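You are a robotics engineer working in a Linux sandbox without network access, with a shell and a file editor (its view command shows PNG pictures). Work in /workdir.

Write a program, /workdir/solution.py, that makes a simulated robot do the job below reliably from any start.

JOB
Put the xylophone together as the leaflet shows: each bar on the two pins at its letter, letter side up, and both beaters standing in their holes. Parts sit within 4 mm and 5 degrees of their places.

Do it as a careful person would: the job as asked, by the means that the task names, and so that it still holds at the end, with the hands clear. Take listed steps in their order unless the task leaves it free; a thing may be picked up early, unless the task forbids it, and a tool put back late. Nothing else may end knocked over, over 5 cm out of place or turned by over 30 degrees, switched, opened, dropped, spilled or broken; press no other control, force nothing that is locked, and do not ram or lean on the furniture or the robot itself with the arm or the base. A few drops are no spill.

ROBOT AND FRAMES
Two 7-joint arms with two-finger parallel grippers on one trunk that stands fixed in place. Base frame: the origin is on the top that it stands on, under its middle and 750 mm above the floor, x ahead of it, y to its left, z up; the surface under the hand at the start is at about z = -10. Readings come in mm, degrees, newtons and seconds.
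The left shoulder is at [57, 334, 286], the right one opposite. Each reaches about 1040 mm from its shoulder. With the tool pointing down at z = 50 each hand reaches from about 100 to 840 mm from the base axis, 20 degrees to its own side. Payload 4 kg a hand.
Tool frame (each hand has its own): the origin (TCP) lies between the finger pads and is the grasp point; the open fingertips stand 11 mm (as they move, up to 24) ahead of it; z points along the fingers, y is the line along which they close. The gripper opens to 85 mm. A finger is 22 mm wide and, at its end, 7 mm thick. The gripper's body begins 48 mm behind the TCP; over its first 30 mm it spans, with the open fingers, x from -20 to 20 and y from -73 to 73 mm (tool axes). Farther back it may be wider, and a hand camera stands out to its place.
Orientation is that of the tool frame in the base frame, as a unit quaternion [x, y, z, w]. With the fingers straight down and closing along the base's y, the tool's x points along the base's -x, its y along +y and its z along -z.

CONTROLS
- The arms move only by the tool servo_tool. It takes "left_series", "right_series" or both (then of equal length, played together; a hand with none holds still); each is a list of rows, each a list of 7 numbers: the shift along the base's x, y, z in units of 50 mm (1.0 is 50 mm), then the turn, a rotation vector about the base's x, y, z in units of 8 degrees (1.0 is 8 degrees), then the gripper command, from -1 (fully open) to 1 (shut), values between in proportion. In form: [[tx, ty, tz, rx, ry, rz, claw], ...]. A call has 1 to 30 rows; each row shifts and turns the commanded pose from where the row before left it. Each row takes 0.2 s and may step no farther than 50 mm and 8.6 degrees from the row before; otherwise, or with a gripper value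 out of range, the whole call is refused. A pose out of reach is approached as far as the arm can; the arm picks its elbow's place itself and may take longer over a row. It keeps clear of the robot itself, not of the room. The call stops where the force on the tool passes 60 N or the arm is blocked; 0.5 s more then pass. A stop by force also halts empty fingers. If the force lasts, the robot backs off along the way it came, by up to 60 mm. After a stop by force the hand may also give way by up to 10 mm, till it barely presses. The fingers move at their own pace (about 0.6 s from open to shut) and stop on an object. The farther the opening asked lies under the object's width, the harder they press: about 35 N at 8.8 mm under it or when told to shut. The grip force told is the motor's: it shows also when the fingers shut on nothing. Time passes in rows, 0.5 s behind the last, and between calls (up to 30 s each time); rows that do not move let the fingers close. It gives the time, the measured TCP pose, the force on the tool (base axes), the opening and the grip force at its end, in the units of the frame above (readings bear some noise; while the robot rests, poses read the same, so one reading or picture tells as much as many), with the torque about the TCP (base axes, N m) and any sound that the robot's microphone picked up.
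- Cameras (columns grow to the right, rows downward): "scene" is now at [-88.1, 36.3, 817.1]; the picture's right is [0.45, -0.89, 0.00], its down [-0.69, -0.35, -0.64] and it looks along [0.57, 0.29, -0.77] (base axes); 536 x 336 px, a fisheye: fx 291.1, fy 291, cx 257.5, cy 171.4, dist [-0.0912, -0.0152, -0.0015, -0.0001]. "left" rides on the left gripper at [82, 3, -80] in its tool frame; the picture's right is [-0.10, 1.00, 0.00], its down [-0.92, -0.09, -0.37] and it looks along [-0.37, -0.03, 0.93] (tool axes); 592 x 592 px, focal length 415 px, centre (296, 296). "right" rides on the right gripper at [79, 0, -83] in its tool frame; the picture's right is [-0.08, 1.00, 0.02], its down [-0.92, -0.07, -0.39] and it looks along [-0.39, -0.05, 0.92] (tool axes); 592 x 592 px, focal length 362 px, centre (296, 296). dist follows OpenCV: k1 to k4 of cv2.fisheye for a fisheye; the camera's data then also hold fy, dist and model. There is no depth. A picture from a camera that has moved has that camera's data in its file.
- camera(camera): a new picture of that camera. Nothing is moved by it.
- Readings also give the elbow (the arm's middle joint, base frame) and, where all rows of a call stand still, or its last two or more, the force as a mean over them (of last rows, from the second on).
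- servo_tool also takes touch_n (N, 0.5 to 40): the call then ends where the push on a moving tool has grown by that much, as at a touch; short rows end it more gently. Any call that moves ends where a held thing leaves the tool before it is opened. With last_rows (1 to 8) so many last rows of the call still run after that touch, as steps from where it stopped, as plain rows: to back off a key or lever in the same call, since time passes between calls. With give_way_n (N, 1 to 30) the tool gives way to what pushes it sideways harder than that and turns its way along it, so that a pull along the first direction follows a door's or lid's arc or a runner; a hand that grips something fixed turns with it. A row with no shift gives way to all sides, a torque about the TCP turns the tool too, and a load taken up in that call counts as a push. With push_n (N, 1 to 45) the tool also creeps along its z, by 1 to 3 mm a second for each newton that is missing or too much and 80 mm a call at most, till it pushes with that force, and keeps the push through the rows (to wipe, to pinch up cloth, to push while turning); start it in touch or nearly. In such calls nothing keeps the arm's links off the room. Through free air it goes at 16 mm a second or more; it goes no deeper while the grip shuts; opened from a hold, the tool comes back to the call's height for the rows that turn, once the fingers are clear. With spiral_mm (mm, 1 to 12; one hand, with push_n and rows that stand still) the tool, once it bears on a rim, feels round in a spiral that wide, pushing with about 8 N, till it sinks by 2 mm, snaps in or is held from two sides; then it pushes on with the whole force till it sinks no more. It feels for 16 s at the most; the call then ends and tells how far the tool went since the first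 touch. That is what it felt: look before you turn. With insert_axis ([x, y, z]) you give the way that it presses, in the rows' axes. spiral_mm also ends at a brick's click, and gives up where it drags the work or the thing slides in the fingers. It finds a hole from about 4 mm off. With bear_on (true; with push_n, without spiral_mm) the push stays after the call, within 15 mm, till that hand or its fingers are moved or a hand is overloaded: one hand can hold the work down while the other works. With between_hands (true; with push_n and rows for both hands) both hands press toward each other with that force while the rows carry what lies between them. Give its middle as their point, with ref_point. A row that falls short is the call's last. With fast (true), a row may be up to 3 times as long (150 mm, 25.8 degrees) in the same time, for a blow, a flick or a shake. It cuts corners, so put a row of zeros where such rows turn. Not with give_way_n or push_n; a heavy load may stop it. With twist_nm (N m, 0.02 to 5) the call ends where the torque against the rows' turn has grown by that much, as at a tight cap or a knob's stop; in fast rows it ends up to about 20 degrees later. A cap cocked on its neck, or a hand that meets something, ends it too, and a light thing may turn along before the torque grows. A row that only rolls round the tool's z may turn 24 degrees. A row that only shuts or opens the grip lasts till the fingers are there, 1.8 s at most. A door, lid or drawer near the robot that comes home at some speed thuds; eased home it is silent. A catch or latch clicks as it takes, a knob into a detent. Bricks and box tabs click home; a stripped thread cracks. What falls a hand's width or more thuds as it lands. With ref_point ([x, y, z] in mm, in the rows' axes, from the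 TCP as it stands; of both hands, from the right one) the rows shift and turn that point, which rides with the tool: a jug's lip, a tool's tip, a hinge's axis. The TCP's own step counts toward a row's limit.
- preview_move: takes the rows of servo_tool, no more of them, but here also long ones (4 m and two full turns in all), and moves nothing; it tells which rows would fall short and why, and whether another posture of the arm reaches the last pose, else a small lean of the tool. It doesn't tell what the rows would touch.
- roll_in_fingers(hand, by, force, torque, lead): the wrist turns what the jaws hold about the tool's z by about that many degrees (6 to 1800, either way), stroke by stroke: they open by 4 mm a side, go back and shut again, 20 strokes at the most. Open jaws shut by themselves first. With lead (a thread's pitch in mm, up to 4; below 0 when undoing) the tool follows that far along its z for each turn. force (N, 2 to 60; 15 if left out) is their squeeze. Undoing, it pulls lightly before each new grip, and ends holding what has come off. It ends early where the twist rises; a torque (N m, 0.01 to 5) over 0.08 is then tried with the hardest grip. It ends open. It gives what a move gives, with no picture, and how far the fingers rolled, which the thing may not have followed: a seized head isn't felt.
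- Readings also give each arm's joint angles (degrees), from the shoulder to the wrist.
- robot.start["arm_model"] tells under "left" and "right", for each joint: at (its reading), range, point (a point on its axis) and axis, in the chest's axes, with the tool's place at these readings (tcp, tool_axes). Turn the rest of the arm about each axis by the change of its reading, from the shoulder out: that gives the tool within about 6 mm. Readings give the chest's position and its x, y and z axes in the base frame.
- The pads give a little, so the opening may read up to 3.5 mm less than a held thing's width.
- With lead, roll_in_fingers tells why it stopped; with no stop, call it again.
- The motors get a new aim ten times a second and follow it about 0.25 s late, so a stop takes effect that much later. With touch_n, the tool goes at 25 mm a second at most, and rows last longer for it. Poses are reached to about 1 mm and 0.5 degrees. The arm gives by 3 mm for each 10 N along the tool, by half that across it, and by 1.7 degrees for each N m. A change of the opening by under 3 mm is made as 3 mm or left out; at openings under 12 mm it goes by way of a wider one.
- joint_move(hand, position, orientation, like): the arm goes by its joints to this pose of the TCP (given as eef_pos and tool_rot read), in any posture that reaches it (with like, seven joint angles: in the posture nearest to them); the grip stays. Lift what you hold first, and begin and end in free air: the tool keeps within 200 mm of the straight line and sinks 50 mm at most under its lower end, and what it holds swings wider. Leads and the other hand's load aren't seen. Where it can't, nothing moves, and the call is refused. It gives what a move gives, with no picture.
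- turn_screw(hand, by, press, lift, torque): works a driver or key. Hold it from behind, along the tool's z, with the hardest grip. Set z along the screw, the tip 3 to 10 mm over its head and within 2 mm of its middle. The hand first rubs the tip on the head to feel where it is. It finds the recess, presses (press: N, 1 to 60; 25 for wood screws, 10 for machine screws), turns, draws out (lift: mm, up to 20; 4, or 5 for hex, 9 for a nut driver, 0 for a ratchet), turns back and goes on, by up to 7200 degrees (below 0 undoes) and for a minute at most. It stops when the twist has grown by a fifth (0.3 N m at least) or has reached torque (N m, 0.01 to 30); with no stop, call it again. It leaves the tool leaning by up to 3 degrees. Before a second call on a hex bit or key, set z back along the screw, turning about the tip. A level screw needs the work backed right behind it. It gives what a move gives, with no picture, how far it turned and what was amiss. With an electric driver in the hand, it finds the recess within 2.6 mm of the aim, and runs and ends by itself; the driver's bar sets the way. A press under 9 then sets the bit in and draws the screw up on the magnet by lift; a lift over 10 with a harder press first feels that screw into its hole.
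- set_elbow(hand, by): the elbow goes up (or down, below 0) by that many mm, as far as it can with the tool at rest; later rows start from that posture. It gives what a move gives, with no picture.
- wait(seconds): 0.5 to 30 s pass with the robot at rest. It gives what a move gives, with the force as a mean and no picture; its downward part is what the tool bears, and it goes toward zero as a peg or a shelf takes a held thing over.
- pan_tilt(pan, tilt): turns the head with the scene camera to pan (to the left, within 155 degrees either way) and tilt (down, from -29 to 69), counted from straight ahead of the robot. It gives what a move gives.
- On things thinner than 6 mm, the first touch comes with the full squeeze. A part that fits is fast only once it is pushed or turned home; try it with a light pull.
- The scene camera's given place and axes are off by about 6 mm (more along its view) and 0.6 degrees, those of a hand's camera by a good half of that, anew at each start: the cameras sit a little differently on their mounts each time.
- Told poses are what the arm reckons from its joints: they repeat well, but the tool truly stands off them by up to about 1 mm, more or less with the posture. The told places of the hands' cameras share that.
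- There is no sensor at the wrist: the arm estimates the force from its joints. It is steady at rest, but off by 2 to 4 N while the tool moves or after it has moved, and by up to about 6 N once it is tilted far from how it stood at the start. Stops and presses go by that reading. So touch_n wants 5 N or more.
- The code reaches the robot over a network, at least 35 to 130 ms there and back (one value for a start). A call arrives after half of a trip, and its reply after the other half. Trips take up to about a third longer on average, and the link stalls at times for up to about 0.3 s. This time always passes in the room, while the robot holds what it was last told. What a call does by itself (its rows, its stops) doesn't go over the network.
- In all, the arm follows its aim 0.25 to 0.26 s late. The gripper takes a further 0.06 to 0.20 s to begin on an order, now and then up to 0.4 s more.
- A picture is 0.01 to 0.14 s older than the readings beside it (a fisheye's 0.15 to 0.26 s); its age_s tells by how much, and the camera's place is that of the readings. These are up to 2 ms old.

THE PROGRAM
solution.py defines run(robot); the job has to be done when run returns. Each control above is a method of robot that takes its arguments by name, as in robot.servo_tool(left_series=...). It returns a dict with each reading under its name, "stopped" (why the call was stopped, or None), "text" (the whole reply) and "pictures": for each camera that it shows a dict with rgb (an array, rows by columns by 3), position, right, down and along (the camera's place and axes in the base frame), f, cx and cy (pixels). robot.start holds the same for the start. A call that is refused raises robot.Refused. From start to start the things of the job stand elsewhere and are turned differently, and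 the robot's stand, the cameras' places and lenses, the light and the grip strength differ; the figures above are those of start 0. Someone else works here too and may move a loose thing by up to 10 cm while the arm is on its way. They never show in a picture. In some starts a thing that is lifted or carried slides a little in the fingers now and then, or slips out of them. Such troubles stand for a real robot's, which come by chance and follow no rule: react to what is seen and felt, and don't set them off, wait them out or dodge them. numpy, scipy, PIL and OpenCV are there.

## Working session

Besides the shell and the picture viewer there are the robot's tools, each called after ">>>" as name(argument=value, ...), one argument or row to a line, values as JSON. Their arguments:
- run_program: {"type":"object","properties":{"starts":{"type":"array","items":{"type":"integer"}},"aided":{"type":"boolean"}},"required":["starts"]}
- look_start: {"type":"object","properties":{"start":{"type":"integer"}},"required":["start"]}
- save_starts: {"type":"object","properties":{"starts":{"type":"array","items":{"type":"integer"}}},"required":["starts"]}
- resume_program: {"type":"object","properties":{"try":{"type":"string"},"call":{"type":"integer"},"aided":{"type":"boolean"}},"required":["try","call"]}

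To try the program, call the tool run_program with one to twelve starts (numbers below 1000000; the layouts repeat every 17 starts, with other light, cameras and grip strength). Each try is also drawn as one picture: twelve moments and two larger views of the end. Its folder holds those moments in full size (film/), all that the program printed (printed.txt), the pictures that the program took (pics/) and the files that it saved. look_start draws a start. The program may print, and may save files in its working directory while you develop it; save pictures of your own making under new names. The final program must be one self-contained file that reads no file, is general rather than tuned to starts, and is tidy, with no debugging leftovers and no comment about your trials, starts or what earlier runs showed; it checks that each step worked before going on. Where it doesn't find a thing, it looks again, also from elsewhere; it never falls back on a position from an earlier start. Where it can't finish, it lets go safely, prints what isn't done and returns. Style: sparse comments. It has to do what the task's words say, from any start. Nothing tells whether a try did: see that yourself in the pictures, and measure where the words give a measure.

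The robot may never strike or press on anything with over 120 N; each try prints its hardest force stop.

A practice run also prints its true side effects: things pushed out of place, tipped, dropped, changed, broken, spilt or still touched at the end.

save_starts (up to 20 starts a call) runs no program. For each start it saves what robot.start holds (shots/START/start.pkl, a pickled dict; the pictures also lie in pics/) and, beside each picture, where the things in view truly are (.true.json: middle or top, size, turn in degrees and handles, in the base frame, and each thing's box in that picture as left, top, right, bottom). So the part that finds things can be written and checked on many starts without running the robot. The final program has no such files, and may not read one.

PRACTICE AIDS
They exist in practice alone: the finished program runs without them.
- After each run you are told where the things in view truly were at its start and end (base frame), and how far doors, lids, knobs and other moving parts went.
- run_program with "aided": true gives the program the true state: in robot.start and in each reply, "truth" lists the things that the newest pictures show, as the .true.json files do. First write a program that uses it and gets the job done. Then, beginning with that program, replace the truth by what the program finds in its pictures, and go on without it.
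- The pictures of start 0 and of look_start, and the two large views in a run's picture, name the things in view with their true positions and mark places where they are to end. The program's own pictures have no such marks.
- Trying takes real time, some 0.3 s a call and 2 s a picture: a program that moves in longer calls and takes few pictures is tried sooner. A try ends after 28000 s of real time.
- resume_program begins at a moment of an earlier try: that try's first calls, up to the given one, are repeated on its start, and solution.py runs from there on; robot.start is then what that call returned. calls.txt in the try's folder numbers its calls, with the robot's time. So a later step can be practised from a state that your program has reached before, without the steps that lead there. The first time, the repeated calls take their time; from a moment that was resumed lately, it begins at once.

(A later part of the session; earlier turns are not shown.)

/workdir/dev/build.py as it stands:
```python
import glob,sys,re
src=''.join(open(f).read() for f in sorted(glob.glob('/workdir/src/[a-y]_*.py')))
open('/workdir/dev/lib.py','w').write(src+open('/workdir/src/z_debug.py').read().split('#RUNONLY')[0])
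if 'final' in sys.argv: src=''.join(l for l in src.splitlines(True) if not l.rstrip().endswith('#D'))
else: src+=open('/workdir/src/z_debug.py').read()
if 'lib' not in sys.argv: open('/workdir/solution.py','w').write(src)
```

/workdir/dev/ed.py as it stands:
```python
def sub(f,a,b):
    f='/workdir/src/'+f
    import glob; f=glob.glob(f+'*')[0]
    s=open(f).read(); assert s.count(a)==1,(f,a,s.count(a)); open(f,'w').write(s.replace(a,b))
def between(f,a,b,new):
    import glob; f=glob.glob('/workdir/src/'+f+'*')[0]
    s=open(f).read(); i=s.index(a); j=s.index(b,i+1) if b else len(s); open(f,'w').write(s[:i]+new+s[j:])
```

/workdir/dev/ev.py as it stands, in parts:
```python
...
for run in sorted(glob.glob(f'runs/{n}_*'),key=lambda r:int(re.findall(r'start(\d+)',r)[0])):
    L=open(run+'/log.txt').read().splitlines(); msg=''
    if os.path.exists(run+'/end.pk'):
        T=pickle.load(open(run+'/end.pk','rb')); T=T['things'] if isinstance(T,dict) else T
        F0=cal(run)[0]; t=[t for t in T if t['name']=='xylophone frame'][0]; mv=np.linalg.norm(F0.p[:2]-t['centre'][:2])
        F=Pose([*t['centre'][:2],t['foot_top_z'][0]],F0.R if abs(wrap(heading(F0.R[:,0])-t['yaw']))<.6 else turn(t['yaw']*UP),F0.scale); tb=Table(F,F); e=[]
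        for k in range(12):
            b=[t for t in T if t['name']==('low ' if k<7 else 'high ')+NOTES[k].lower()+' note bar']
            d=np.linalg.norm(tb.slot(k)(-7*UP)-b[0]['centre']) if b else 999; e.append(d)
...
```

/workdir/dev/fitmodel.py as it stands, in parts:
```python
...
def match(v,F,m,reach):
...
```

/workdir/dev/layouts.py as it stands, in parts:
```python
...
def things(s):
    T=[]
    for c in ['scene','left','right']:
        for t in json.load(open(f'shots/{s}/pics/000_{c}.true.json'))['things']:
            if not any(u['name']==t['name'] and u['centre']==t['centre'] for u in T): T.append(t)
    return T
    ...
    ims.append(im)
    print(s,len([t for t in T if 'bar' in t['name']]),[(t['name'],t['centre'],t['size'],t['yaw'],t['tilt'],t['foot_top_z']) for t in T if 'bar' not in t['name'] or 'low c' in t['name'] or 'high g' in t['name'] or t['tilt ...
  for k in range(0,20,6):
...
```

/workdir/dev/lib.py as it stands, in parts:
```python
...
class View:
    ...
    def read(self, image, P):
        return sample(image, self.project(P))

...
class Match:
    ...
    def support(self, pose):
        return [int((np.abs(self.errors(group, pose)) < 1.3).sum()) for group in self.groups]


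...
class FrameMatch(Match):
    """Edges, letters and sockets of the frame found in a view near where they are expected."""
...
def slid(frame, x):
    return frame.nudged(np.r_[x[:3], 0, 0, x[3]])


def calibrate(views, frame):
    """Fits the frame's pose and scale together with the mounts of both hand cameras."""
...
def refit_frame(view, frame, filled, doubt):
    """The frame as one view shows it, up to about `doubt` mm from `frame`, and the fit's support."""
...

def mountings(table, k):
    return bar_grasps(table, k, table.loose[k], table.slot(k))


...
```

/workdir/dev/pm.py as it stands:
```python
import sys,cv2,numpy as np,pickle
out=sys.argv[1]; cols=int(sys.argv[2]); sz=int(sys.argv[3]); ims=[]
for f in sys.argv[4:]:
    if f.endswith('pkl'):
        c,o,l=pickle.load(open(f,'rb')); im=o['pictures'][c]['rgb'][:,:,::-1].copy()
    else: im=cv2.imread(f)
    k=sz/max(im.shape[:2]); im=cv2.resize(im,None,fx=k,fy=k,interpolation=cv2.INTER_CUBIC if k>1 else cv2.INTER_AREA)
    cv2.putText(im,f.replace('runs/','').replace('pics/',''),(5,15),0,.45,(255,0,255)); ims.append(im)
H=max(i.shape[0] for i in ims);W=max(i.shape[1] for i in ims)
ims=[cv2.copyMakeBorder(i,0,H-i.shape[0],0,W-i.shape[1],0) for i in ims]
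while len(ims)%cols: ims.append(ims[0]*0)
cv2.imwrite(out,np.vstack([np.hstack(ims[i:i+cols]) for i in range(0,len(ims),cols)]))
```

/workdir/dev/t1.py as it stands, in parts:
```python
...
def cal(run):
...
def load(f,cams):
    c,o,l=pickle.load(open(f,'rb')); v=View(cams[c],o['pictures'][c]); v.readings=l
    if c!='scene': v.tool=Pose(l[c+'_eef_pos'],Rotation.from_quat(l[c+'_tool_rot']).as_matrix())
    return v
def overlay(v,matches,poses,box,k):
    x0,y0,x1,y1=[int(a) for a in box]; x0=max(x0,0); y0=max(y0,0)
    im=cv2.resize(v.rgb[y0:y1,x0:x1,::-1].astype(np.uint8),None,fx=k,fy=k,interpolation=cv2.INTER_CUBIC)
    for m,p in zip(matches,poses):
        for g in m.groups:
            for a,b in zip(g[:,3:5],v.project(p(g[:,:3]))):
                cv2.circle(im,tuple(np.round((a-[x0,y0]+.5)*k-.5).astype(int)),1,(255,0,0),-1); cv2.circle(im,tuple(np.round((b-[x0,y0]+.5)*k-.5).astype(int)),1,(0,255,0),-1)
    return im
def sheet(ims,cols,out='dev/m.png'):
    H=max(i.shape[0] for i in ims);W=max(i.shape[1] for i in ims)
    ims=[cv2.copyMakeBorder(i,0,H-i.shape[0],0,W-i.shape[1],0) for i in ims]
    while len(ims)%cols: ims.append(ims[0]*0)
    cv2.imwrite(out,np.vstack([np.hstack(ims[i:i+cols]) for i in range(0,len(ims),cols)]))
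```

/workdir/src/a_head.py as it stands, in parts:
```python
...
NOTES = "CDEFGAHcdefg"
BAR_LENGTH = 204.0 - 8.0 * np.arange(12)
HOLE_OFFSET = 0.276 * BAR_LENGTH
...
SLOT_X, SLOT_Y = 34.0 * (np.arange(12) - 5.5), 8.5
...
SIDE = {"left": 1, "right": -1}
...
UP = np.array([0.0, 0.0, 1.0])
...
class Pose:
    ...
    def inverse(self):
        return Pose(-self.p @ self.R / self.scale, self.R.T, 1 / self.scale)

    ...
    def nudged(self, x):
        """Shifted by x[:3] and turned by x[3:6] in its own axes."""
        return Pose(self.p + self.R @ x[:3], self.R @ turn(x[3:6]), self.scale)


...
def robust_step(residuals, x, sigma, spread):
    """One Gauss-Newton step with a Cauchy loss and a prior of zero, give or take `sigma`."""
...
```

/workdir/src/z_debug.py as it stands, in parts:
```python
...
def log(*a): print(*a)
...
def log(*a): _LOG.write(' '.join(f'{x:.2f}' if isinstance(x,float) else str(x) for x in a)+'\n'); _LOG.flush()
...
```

View /workdir/dev/m.png

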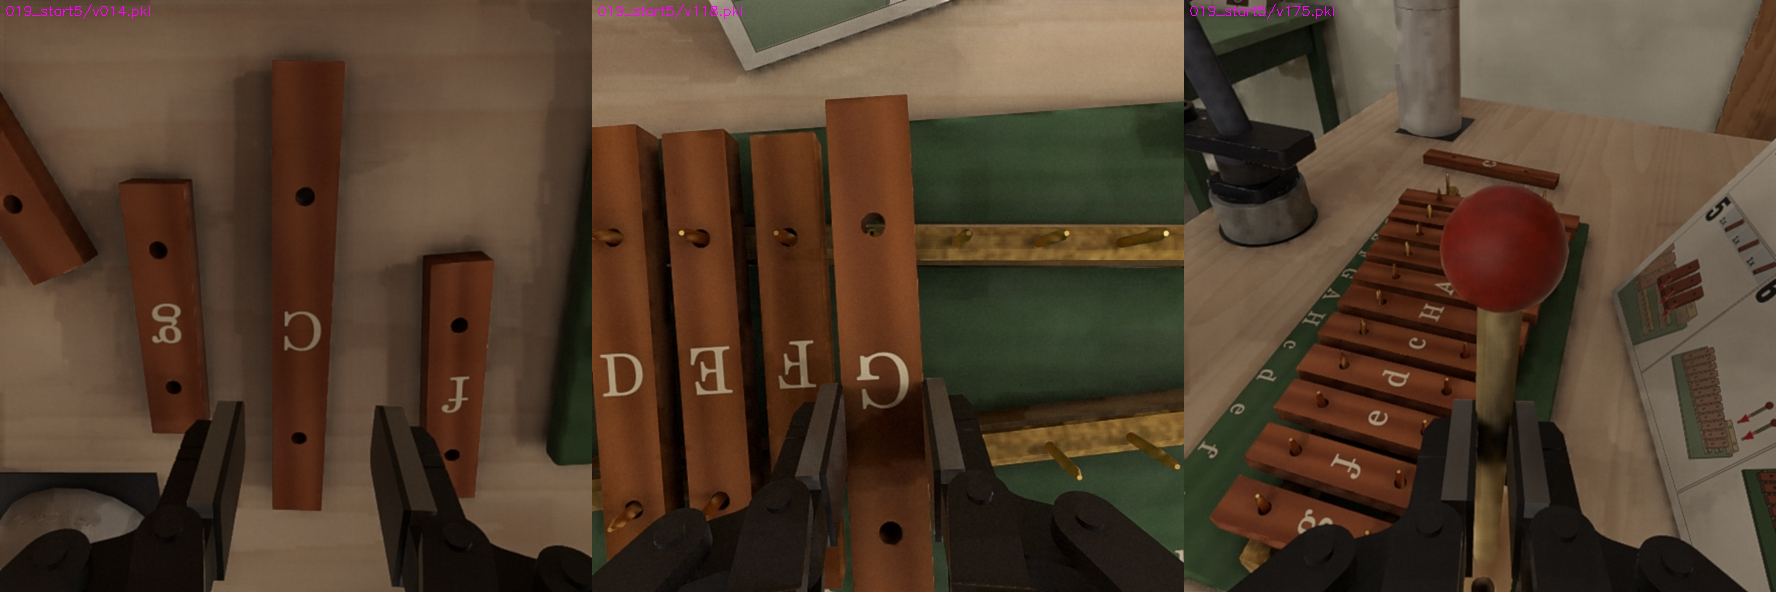

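```bash
cd /workdir && cat dev/layouts.py | head -20; cat > dev/t20.py <<'EOF'
import sys; sys.path.insert(0,'dev')
from t1 import *
import re
for run in sorted(glob.glob('runs/0*')):
    if not os.path.exists(run+'/end.pk') or not os.path.exists(run+'/cal.pk'): continue
    if len(sys.argv)>1 and run[5:8]<sys.argv[1]: continue
    T=pickle.load(open(run+'/end.pk','rb')); T=T['things'] if isinstance(T,dict) else T
    F,cams,_=cal(run); t=[t for t in T if t['name']=='xylophone frame'][0]
    L=open(run+'/log.txt').read().splitlines(); near={'left':[],'right':[]}
    for i,l in enumerate(L):
        if l.startswith('   sees') and any('mountings' in x for x in L[i-3:i]):
            h=L[i-1].split()[1]
            for n,m in re.findall(r'(\w)\((-?[\d.]+)',l): near[h].append(float(m)/2/HOLE_OFFSET[NOTES.index(n)]*100)
    print(run[5:], 'dz %.1f'%(F.p[2]-t['foot_top_z'][0]), 'dxy',F.p[:2]-t['centre'][:2],'ds%% %.2f'%(100*(F.scale*441/max(t['size'][:2])-1)), *[f'{h} {cams[h].mount[:3]} near {np.mean(near[h]):.1f}±{np.std(near[h]):.1f}' for h in near if near[h]])
EOF
python3 dev/t20.py
```

```text
import json,glob,numpy as np,cv2,pickle,sys
def things(s):
    T=[]
    for c in ['scene','left','right']:
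        for t in json.load(open(f'shots/{s}/pics/000_{c}.true.json'))['things']:
            if not any(u['name']==t['name'] and u['centre']==t['centre'] for u in T): T.append(t)
    return T
if __name__=='__main__':
  ims=[]
  for s in range(20):
    T=things(s)
    im=np.full((400,750,3),255,np.uint8)
    P=lambda x,y:(int(375-y/2.1),int(370-x/2.1))
    for y in (330,-330): cv2.circle(im,P(60,y),25,(150,150,150),-1)
    cv2.circle(im,P(0,0),15,(150,150,150),-1)
    for t in T:
        a=np.radians(t['yaw']);sx,sy,sz=t['size']
        if t['name']=='beater': sx,sy=25,sz
        R=np.array([[np.cos(a),-np.sin(a)],[np.sin(a),np.cos(a)]])
        q=[P(*(R@np.array([i*sx/2,j*sy/2])+t['centre'][:2])) for i,j in((1,1),(1,-1),(-1,-1),(-1,1))]
013_start0 dz -1.1 dxy [0.43 0.09] ds% -0.68 left [-2.44  0.37 -2.09] near 0.3±0.1 right [-2.55 -2.34  1.51] near 0.4±0.1
013_start1 dz -0.2 dxy [ 0.52 -0.47] ds% -0.34 left [-1.89 -0.78 -4.74] near 0.7±0.1 right [-0.64  2.95  4.65] near 0.6±0.2
013_start10 dz -1.4 dxy [0.71 0.25] ds% -0.00 left [-2.69  0.52 -9.99] near 0.9±0.1 right [-0.28  0.64 12.53] near 1.0±0.0
013_start11 dz -1.6 dxy [-0.12  1.4 ] ds% -0.50 left [-3.49 -1.41  1.84] near 0.3±0.1 right [-2.27 -3.76 -6.37] near 0.1±0.2
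013_start13 dz -1.4 dxy [-0.19  0.04] ds% -0.06 left [-2.03 -2.43 -1.53] near 0.7±0.1 right [-1.03  3.18  2.67] near 0.9±0.4
013_start2 dz -1.6 dxy [ 0.56 -1.13] ds% -0.10 left [-1.16  1.44 -0.75] near 0.9±0.1 right [-0.19  1.44  1.18] near 0.7±0.0
014_start1 dz -0.2 dxy [ 0.4  -0.51] ds% -0.20
014_start10 dz -0.9 dxy [0.75 0.3 ] ds% -0.12
014_start13 dz -0.8 dxy [-0.17  0.09] ds% -0.23
014_start7 dz -0.2 dxy [0.17 0.59] ds% -1.52
015_start13 dz -1.2 dxy [ 1.71 -0.88] ds% -0.08
016_start13 dz -1.2 dxy [-0.11 -0.01] ds% -0.16
018_start3 dz -1.8 dxy [ 0.87 -1.11] ds% 0.54 left [-5.1  -2.39 -0.28] near 1.7±0.1 right [-0.89 -4.33  0.75] near 1.1±0.2
019_start10 dz -1.1 dxy [0.78 0.28] ds% 0.03 left [ -2.97   0.66 -10.41] near 0.9±0.1 right [-0.22  0.76 12.16] near 1.1±0.0
019_start13 dz -0.4 dxy [-0.03 -0.2 ] ds% -0.26 left [-2.21 -2.41 -1.6 ] near 0.5±0.1 right [-1.1   2.96  2.78] near 0.5±0.3
019_start5 dz -1.4 dxy [ 0.27 -0.72] ds% 0.65 left [-0.25 -1.79  4.88] near 1.8±0.2 right [ 0.24  1.67 -0.35] near 1.6±0.1
```

```bash
cd /workdir && cat > /tmp/t.py <<'EOF'
import sys; sys.path.insert(0,'dev')
from t1 import *
for s in (0,1,2,3,5,7,10,11,13):
    T=things(s); f=[t for t in T if t['name']=='xylophone frame'][0]
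    r=[];hs=[];ws=[]
    for t in T:
        if 'note bar' in t['name']:
            a,b=t['name'].split()[:2]; k=NOTES.index(b.upper() if a=='low' else b); r.append(max(t['size'])/BAR_LENGTH[k]); hs.append(t['foot_top_z'])
    run=sorted(glob.glob(f'runs/0*_start{s}/cal.pk'))[-1][:-7]; F=cal(run)[0]
    print(s,f['size'],f['foot_top_z'],'frame %.4f bars %.4f cal %.4f'%(f['size'][0]/441,np.mean(r),F.scale),'bar z',hs[0],'my top %.1f'%F(14*UP)[2])
EOF
python3 /tmp/t.py
```

```text
0 [444.0, 238.0, 69.0] [-10.0, 59.0] frame 1.0068 bars 1.0000 cal 1.0000 bar z [-10.0, 4.0] my top 2.9
1 [477.0, 256.0, 74.0] [-4.0, 70.0] frame 1.0816 bars 1.0745 cal 1.0803 bar z [-4.0, 11.0] my top 10.4
2 [477.0, 256.0, 74.0] [-9.0, 65.0] frame 1.0816 bars 1.0756 cal 1.0805 bar z [-9.0, 6.0] my top 4.6
3 [466.0, 250.0, 72.0] [-9.0, 63.0] frame 1.0567 bars 1.0489 cal 1.0623 bar z [-9.0, 5.0] my top 4.0
5 [421.0, 226.0, 65.0] [0.0, 65.0] frame 0.9546 bars 0.9480 cal 0.9609 bar z [0.0, 13.0] my top 12.1
7 [427.0, 229.0, 66.0] [0.0, 66.0] frame 0.9683 bars 0.9630 cal 0.9535 bar z [0.0, 13.0] my top 13.2
10 [424.0, 227.0, 66.0] [-8.0, 58.0] frame 0.9615 bars 0.9547 cal 0.9618 bar z [-8.0, 5.0] my top 4.4
11 [413.0, 222.0, 64.0] [-10.0, 54.0] frame 0.9365 bars 0.9307 cal 0.9318 bar z [-10.0, 3.0] my top 1.4
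13 [473.0, 254.0, 74.0] [-9.0, 64.0] frame 1.0726 bars 1.0658 cal 1.0698 bar z [-9.0, 6.0] my top 5.6
```

```bash
cd /workdir && cat > /tmp/e.py <<'EOF'
import sys; sys.path.insert(0,'dev')
from ed import *
between('c_','def calibrate(','def refit_frame','''def calibrate(views, frame, reaches):
    """Fits the frame's pose and scale together with the mounts of both hand cameras; also returns the least support."""
    def unpack(x):
        fitted = slid(frame, x)
        fitted.scale += x[4] / 100
        mounts = dict(zip(sources, x[5:17].reshape(2, 6)))
        return fitted, mounts, [v.told.nudged(mounts[v.source] + own) for v, own in zip(views, x[17:].reshape(-1, 6))]

    def residuals(x):
        fitted, _, cameras = unpack(x)
        return np.concatenate([match.residuals(fitted, camera) for match, camera in zip(matches, cameras)])

    sources = list(dict.fromkeys(view.source for view in views))
    sigma = [30, 30, 30, 10, 10] + [3, 3, 10, 0.4, 0.4, 0.4] * 2 + ([0.25] * 3 + [0.03] * 3) * len(views)
    x, fitted = np.zeros(len(sigma)), frame
    x[5:17] = np.concatenate([source.mount for source in sources])
    for reach in reaches:
        matches = [FrameMatch(view, fitted, reach) for view in views]
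        x = robust_step(residuals, x, sigma, reach / 3)
        fitted, mounts, cameras = unpack(x)
        for view, camera in zip(views, cameras):
            view.camera, view.source.mount = camera, mounts[view.source]
    log("   support", [sum(match.support(fitted)) for match in matches])  #D
    return fitted, min(sum(match.support(fitted)) for match in matches)


''')
EOF
python3 /tmp/e.py; python3 dev/build.py lib; cat > dev/t21.py <<'EOF'
import sys; sys.path.insert(0,'dev')
from t1 import *
import re
lib.log=lambda *a:None
for run,true in (('runs/018_start3',1.0489),('runs/019_start5',.948),('runs/019_start10',.9547),('runs/019_start13',1.0658)):
    L=open(run+'/log.txt').read().splitlines()
    seat=[(L[i-1][3:7],L[i-1].split()[1]) for i,l in enumerate(L) if l.startswith('   seated')]
    near=[v for h in SIDE for v in [v for v,n in seat if n==h][:2]]
    for name,ids in (('far',[4,5,6,7,10,11,12,13]),('+lookouts',range(2,14)),('+near',[4,5,6,7,10,11,12,13]+[int(v[1:]) for v in near]),('all',list(range(2,14))+[int(v[1:]) for v in near])):
        F,cams,_=cal(run)
        V=[load(f'{run}/v{i:03d}.pkl',cams) for i in ids]
        G,s=calibrate(V,F,(10,7,5,3,2,2))
        print(run,name,'ds %.2f'%(100*(G.scale/true-1)),G.p,cams['left'].mount[:3],cams['right'].mount[:3],s)
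EOF
python3 dev/t21.py
```

```text
runs/018_start3 far ds 1.19 [ 277.87 -100.1   -10.8 ] [-5.11 -2.41  0.02] [-0.9  -4.35  1.06] 183
runs/018_start3 +lookouts ds 0.17 [277.82 -99.99 -10.31] [-4.61 -2.53  3.48] [-0.59 -4.5   4.34] 47
runs/018_start3 +near ds 0.17 [278.01 -99.95 -10.62] [-5.45 -2.3   3.87] [-0.99 -5.15  4.56] 87
runs/018_start3 all ds 0.17 [277.92 -99.96 -10.56] [-5.2  -2.01  3.93] [-0.6  -5.2   4.41] 48
runs/019_start5 far ds 0.41 [ 257.41 -107.76   -1.15] [-0.22 -2.15  8.08] [0.24 1.28 2.84] 228
runs/019_start5 +lookouts ds 0.02 [ 257.5  -107.78   -1.03] [-0.16 -2.32  9.36] [0.3  0.93 4.13] 29
runs/019_start5 +near ds 0.04 [ 257.51 -107.68   -1.16] [-0.16 -2.09  9.47] [0.23 0.74 4.26] 72
runs/019_start5 all ds 0.03 [ 257.51 -107.67   -1.18] [-0.15 -2.16  9.53] [0.3  0.65 4.31] 30
runs/019_start10 far ds 0.53 [296.76 142.29  -9.08] [-2.97  0.52 -9.7 ] [-0.24  0.72 12.99] 224
runs/019_start10 +lookouts ds 0.08 [296.7  142.39  -8.93] [-3.19  0.57 -8.17] [-0.41  0.77 14.49] 35
runs/019_start10 +near ds 0.04 [296.82 142.5   -8.88] [-3.53  0.74 -8.02] [-0.15  0.11 14.53] 109
runs/019_start10 all ds 0.06 [296.86 142.49  -9.05] [-3.76  0.98 -7.93] [-0.2   0.36 14.66] 36
runs/019_start13 far ds 0.08 [ 275.95 -140.17   -9.28] [-2.23 -2.5  -0.61] [-1.08  2.84  3.77] 201
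runs/019_start13 +lookouts ds 0.11 [ 275.83 -140.16   -9.47] [-2.24 -2.26 -0.56] [-1.19  3.2   3.92] 27
runs/019_start13 +near ds -0.06 [ 275.89 -140.11   -9.22] [-1.66 -2.37  0.01] [-1.03  2.67  4.17] 75
runs/019_start13 all ds 0.01 [ 275.83 -140.09   -9.29] [-1.74 -2.21 -0.22] [-0.92  3.01  4.05] 25
```

```bash
cd /workdir && cat > /tmp/t.py <<'EOF'
import sys; sys.path.insert(0,'dev')
from t1 import *
lib.log=lambda *a:None
for run in ('runs/018_start3','runs/019_start10','runs/019_start13','runs/019_start5'):
    if os.path.exists(run+'/cal.old'): continue
    F,cams,Lf=cal(run)
    G,s=calibrate([load(f'{run}/v{i:03d}.pkl',cams) for i in range(2,14)],F,(10,7,5,3,2,2))
    d=pickle.load(open(run+'/cal.pk','rb')); os.rename(run+'/cal.pk',run+'/cal.old')
    d['frame']=(G.p,G.R,G.scale); d['cams']={n:c.__dict__ for n,c in cams.items()}; pickle.dump(d,open(run+'/cal.pk','wb'))
F,cams,Lf=cal(run); ims=[]
for i in (117,118):
    v=load(f'{run}/v{i:03d}.pkl',cams)
    G,s=refit_frame(v,F,{1,2,3,4},3); print(F.inverse()(G.p),s)
    ims.append(overlay(v,[FrameMatch(v,F,9,{1,2,3,4})],[F],(0,60,592,592),1.4))
sheet(ims,2)
EOF
python3 /tmp/t.py
```

```text
[-0.12  0.09 -0.19] 86
[1.96 0.15 0.09] 59
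```

View /workdir/dev/m.png

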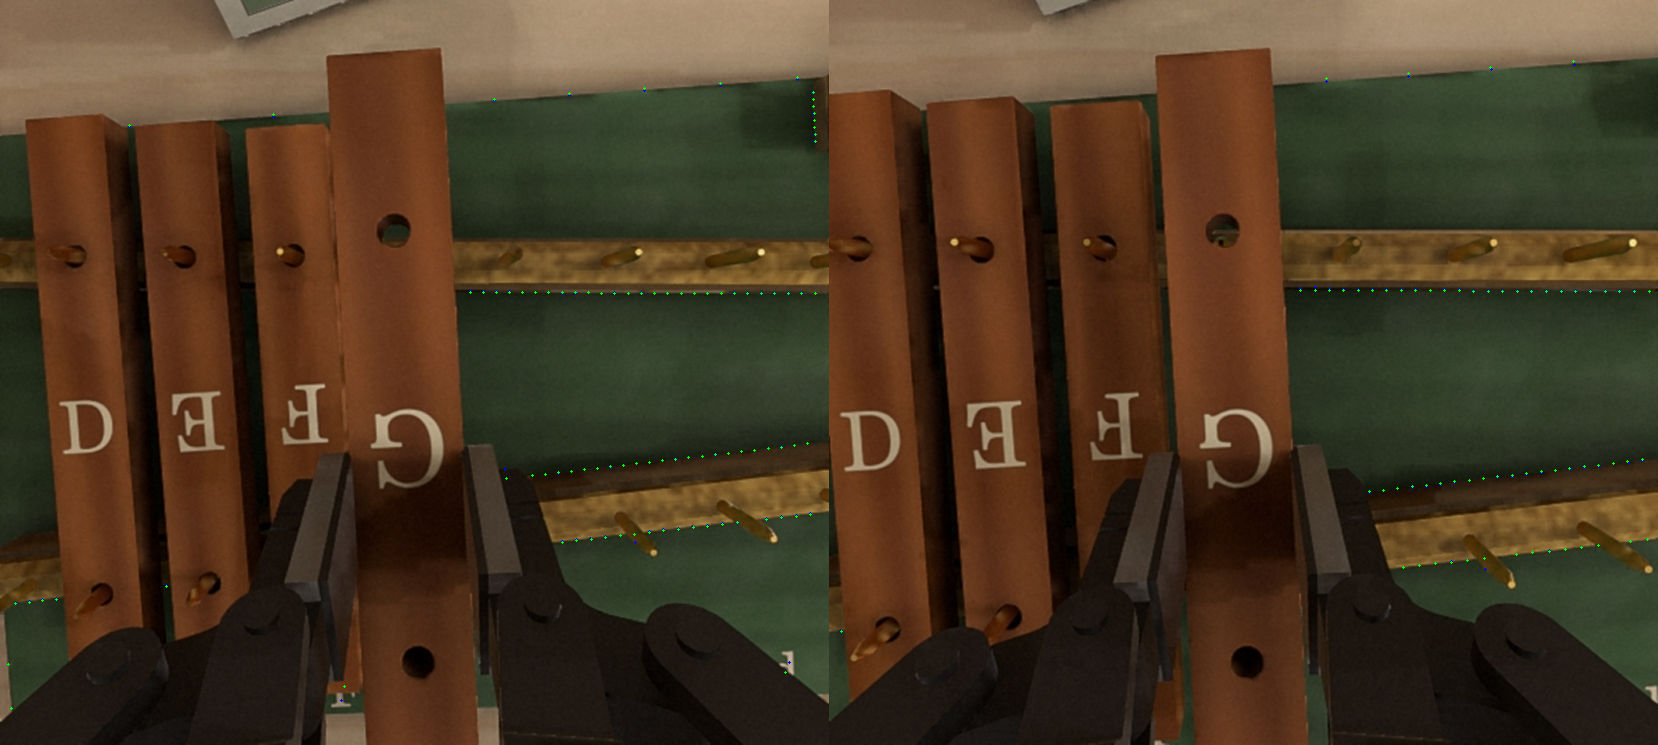

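```bash
cd /workdir && cat > dev/t22.py <<'EOF'
import sys; sys.path.insert(0,'dev')
from t1 import *
lib.log=lambda *a:None
for run in sys.argv[1:]:
    F,cams,Lf=cal(run); L=open(run+'/log.txt').read().splitlines(); out={}
    for i,l in enumerate(L):
        if l.startswith('BAR'): k=NOTES.index(l[4])
        if l.startswith('  [v'): v=l[3:7]; h=l.split()[1]
        if l.startswith('   error'):
            V=load(f'{run}/{v}.pkl',cams); G,s=refit_frame(V,F,set(range(k+1)),3)
            d=F.inverse()(G([SLOT_X[k],0,0]))-[SLOT_X[k],0,0]
            out.setdefault(NOTES[k]+h[0],[]).append('%.1f,%.1f'%tuple(d[:2]))
    print(run,' | '.join(f'{k} '+' '.join(v) for k,v in out.items()))
EOF
python3 dev/t22.py runs/018_start3 runs/019_*
```

```text
runs/018_start3 Cr -0.2,-0.7 -0.1,-0.6 | Dr 0.1,-0.7 0.2,-0.5 | Er 0.3,-0.5 0.2,-0.3 | Fl 0.6,0.7 0.6,0.5 | Gr -0.1,-0.3 -0.4,-0.4 | Ar 0.0,-0.1 -0.1,-0.3 | Hr 0.0,-0.3 0.1,-0.2 | cr -0.1,-0.3 -0.1,-0.2 | dr -1.1,-0.4 -1.1,-0.3 | er -0.1,-0.4 -0.0,-0.4 -0.1,-0.4 | fl 0.4,0.7 0.5,1.1 0.3,1.0 | gl 0.3,0.8 0.6,0.9 0.8,0.9
runs/019_start10 Cl 0.2,0.7 -0.0,0.9 | Dr 0.1,0.0 0.2,-0.1 | El -1.0,0.7 -1.2,0.9 | Fl 0.5,0.7 0.7,0.9 0.7,0.6 | Gl 0.7,0.8 0.8,1.0 0.8,1.0 | Al 0.4,1.0 0.6,1.3 0.6,1.4 | Hl 0.8,0.8 0.8,0.8 | cl 0.6,1.0 0.6,1.0 | dl 0.7,1.0 0.9,0.9 | el 0.7,1.0 0.5,0.9 0.7,1.1 | fl 1.4,1.1 0.8,1.0 0.7,0.7 | gl 0.8,0.9 1.6,1.1 1.1,1.0
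runs/019_start13 Cl 1.0,-0.5 0.6,0.1 | Dr 0.4,0.0 0.3,0.1 | Er 0.3,0.1 0.2,-0.0 0.3,0.2 | Fr -0.4,0.3 -0.7,0.2 -0.8,0.2 | Gr 0.0,0.3 -1.1,0.2 | Al 0.7,-0.3 0.5,-0.3 | Hr -0.2,0.4 -0.0,0.3 | cr 0.0,0.1 -0.1,-0.0 | dr 0.0,0.0 -0.0,0.0 | er -0.3,0.2 -0.3,0.3 | gr 0.3,0.1 0.5,0.1
runs/019_start5 Dr -0.7,0.4 -0.6,0.5 -0.3,0.4 -0.9,0.4 | Er -0.1,-0.2 -0.0,-0.3 | Fr -0.0,-0.1 -0.1,-0.1 | Gl -0.1,0.1 2.0,0.2 -0.2,0.1 0.1,-0.0 -0.1,-0.0 | Ar -0.1,0.1 -0.1,0.0 | Hr -0.3,0.1 -0.2,0.1 | cr -0.0,0.2 -0.2,0.1 | dr -0.1,0.1 -0.1,0.2 | el -0.3,0.4 -0.4,0.5 -0.4,0.4 | fr -0.3,0.2 -0.2,0.1 | gr 0.1,-0.0 0.3,0.1 0.2,-0.0
```

```bash
cd /workdir; grep -H "left the tool\|sound" runs/*/log.txt | grep '!!' | cut -c1-330; grep -B8 -A3 "!! 485" runs/019_start13/log.txt | cut -c1-160; grep -n " 48[0-9]\.\| 47[89]\." runs/019_start13/calls.txt | cut -c1-200; ls runs | wc -l; R=runs/019_start13; python3 dev/pm.py dev/m.png 3 592 $R/v070.pkl $R/v071.pkl $R/v072.pkl
```

```text
runs/011_start0/log.txt:   !! 306.80 stopped in row 5 (left hand): the held thing left the tool; the commanded pose is now the measured one []
runs/013_start1/log.txt:   !! 153.00 stopped in row 3 (right hand): the held thing left the tool; the commanded pose is now the measured one []
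runs/013_start10/log.txt:   !! 120.10 stopped in row 6 (right hand): the held thing left the tool; the commanded pose is now the measured one []
runs/013_start13/log.txt:   !! 397.10 stopped in row 1 (right hand): the held thing left the tool; the commanded pose is now the measured one []
runs/015_start13/log.txt:   !! 220.90 stopped in row 3 (right hand): the held thing left the tool; the commanded pose is now the measured one []
runs/015_start13/log.txt:   !! 353.60 stopped in row 3 (right hand): the held thing left the tool; the commanded pose is now the measured one []
runs/019_start13/log.txt:   !! 485.80 stopped in row 7 (left hand): the held thing left the tool; the commanded pose is now the measured one []
   elbow [ 53.6 -34.5  59.1  91.   30.3 105.9 -45.5] [ 14.7 -10.1  58.2  91.    8.5  94.3 -11.3]
   grasp left cost 4.73 hold [ 0.   -0.   11.52] 0.00 open 38.74 goal [282.8   23.13  50.53] [-0. -0. -1.]
   mountings
  [v068 left t=478]
   sees f(0.3,moved 0.5)
  [v069 left t=481]
   held fit [-0.23  0.34  0.84  0.01  0.15 -0.08] 123 63
   gap -0.34 [ 0.1 -0.3  1.6] [ 31.6  41.8  17.3 110.9 -22.6  30.8  75.2]
   !! 485.80 stopped in row 7 (left hand): the held thing left the tool; the commanded pose is now the measured one []
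TROUBLE stopped in row 7 (left hand): the held thing left the tool; the commanded pose is now the measured one
  [v070 scene t=486]
  [v071 left t=486]
310:310 479.4 s servo_tool
311:311 480.7 s servo_tool
312:312 480.8 s camera
313:313 482.3 s servo_tool
314:314 483.9 s servo_tool
315:315 484.0 s preview_move
316:316 485.8 s servo_tool
317:317 485.9 s camera
318:318 486.0 s camera
319:319 487.2 s servo_tool
320:320 488.6 s servo_tool
321:321 488.7 s preview_move
34
```

View /workdir/dev/m.png

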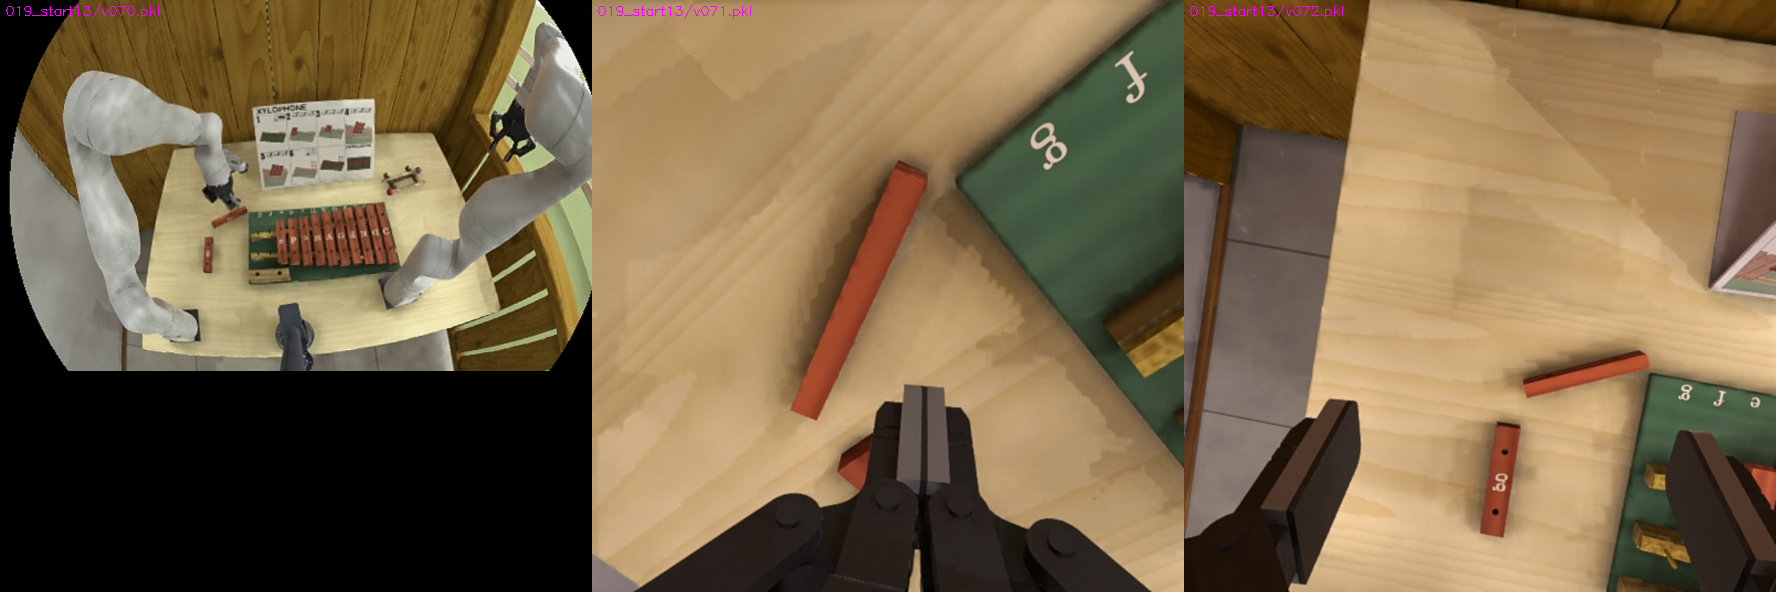

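```bash
cd /workdir && python3 - <<'EOF'
import pickle
for i in (69,71):
    c,o,l=pickle.load(open(f'runs/019_start13/v{i:03d}.pkl','rb')); print(l['left_eef_pos'],l['left_finger_gap'],l['left_grip_force'])
print(l['text'][:900])
EOF
for r in 011_start0 013_start1 013_start10 013_start13 015_start13; do echo $r; grep -B3 "left the tool" runs/$r/log.txt | grep -v TROUBLE | cut -c1-100; done
```

```text
[460.5, 185.2, 17.0] 38.8 0.2
[398.7, 128.3, 113.9] 0.0 24.6
time: 485.8
left_eef_pos: [398.7, 128.3, 113.9]
left_tool_rot: [0.907, -0.422, 0.003, 0.001]
left_wrist_force: [1.0, -1.0, 0.5]
left_ft_torque: [0.16, 0.09, 0.03]
left_finger_gap: 0.0
left_grip_force: 24.6
left_joint angles: [52.9, 28.5, 30.8, 113.8, -21.1, 42.8, 40.3]
left_elbow: [187.9, 172.1, 654.0]
right_eef_pos: [224.8, -567.1, 415.3]
right_tool_rot: [0.887, -0.462, 0.002, 0.003]
right_wrist_force: [0.6, 1.3, 0.1]
right_ft_torque: [-0.24, 0.12, 0.07]
right_finger_gap: 35.6
right_grip_force: 0.1
right_joint angles: [-28.1, -4.8, 24.4, 90.8, 2.2, 93.2, -2.4]
right_elbow: [29.1, -320.0, 705.1]
left joints allow a turn about the tool's z of: [220.0, -260.0]
chest position: [0.0, 0.1, 285.6]
chest axes: [[1.0, 0.0, 0.0], [0.0, 1.0, 0.0], [0.0, 0.0, 1.0]]
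head pan, tilt: [-10.9, 54.9]
stopped in row 7 (left hand): the held thing left the tool; the commanded pose is now the measured one
011_start0
  [v053 left t=302]
   held fit [0. 0. 0.] [ 0.47 -0.09  0.08  0.    0.22  0.05] 115 64 rim bias -0.29
   gap 0.32 [ 0.6 -1.4  0.1] [ 58.9  64.8 -24.7  57.5  25.5  62.6 -81.7]
   !! 306.80 stopped in row 5 (left hand): the held thing left the tool; the commanded pose is now t
013_start1
   held fit [-0.05  0.02  1.56 -0.01 -0.03 -0.06] 87 62
   gap -0.05 [0.3 1.8 2. ] [  9.4  57.1  70.4 140.2 -56.6  44.3 -72.3]
   elbow [ 12.8  53.7  76.8 139.4 -48.7  47.8 -76.3] [ -14.8   31.3   28.7  138.6   -1.4   28.1 -135
   !! 153.00 stopped in row 3 (right hand): the held thing left the tool; the commanded pose is now 
013_start10
  [v020 right t=116]
   held fit [-0.29  0.21  2.41 -0.01  0.37 -0.01] 86 32
   gap -0.14 [ 2.5  1.6 -0.4] [   0.6   42.1   18.1  138.1   -6.3   30.  -155.5]
   !! 120.10 stopped in row 6 (right hand): the held thing left the tool; the commanded pose is now 
013_start13
  [v064 right t=394]
   held fit [ 1.3  -0.44  1.99 -0.01  0.05 -0.17] 135 58
   gap -0.40 [-0.7 -1.  -0.2] [ 30.   72.8 -35.9  41.3  36.1  73.1  69.4]
   !! 397.10 stopped in row 1 (right hand): the held thing left the tool; the commanded pose is now 
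015_start13
   socket [-1.58 -2.27 -0.  ] [40]
   down [-1.17  0.27  1.04] [ 0.  -0.4 -1.6]
EXP 4 [-0.6 -0.2 -3.4] [1.   1.72 1.07] None [ 0.6   0.35 -9.34]
   !! 220.90 stopped in row 3 (right hand): the held thing left the tool; the commanded pose is now 
--
   socket [-0.59 -0.74 -0.  ] [40]
   down [0.23 0.06 1.53] [ 0.9 -0.6 -1.4]
EXP 4 [ 1.  -0.5 -1.7] [1.54 0.43 1.31] [ 1.22 -3.12 -9.56] [ 1.25 -3.26 -9.57]
   !! 353.60 stopped in row 3 (right hand): the held thing left the tool; the commanded pose is now 
```

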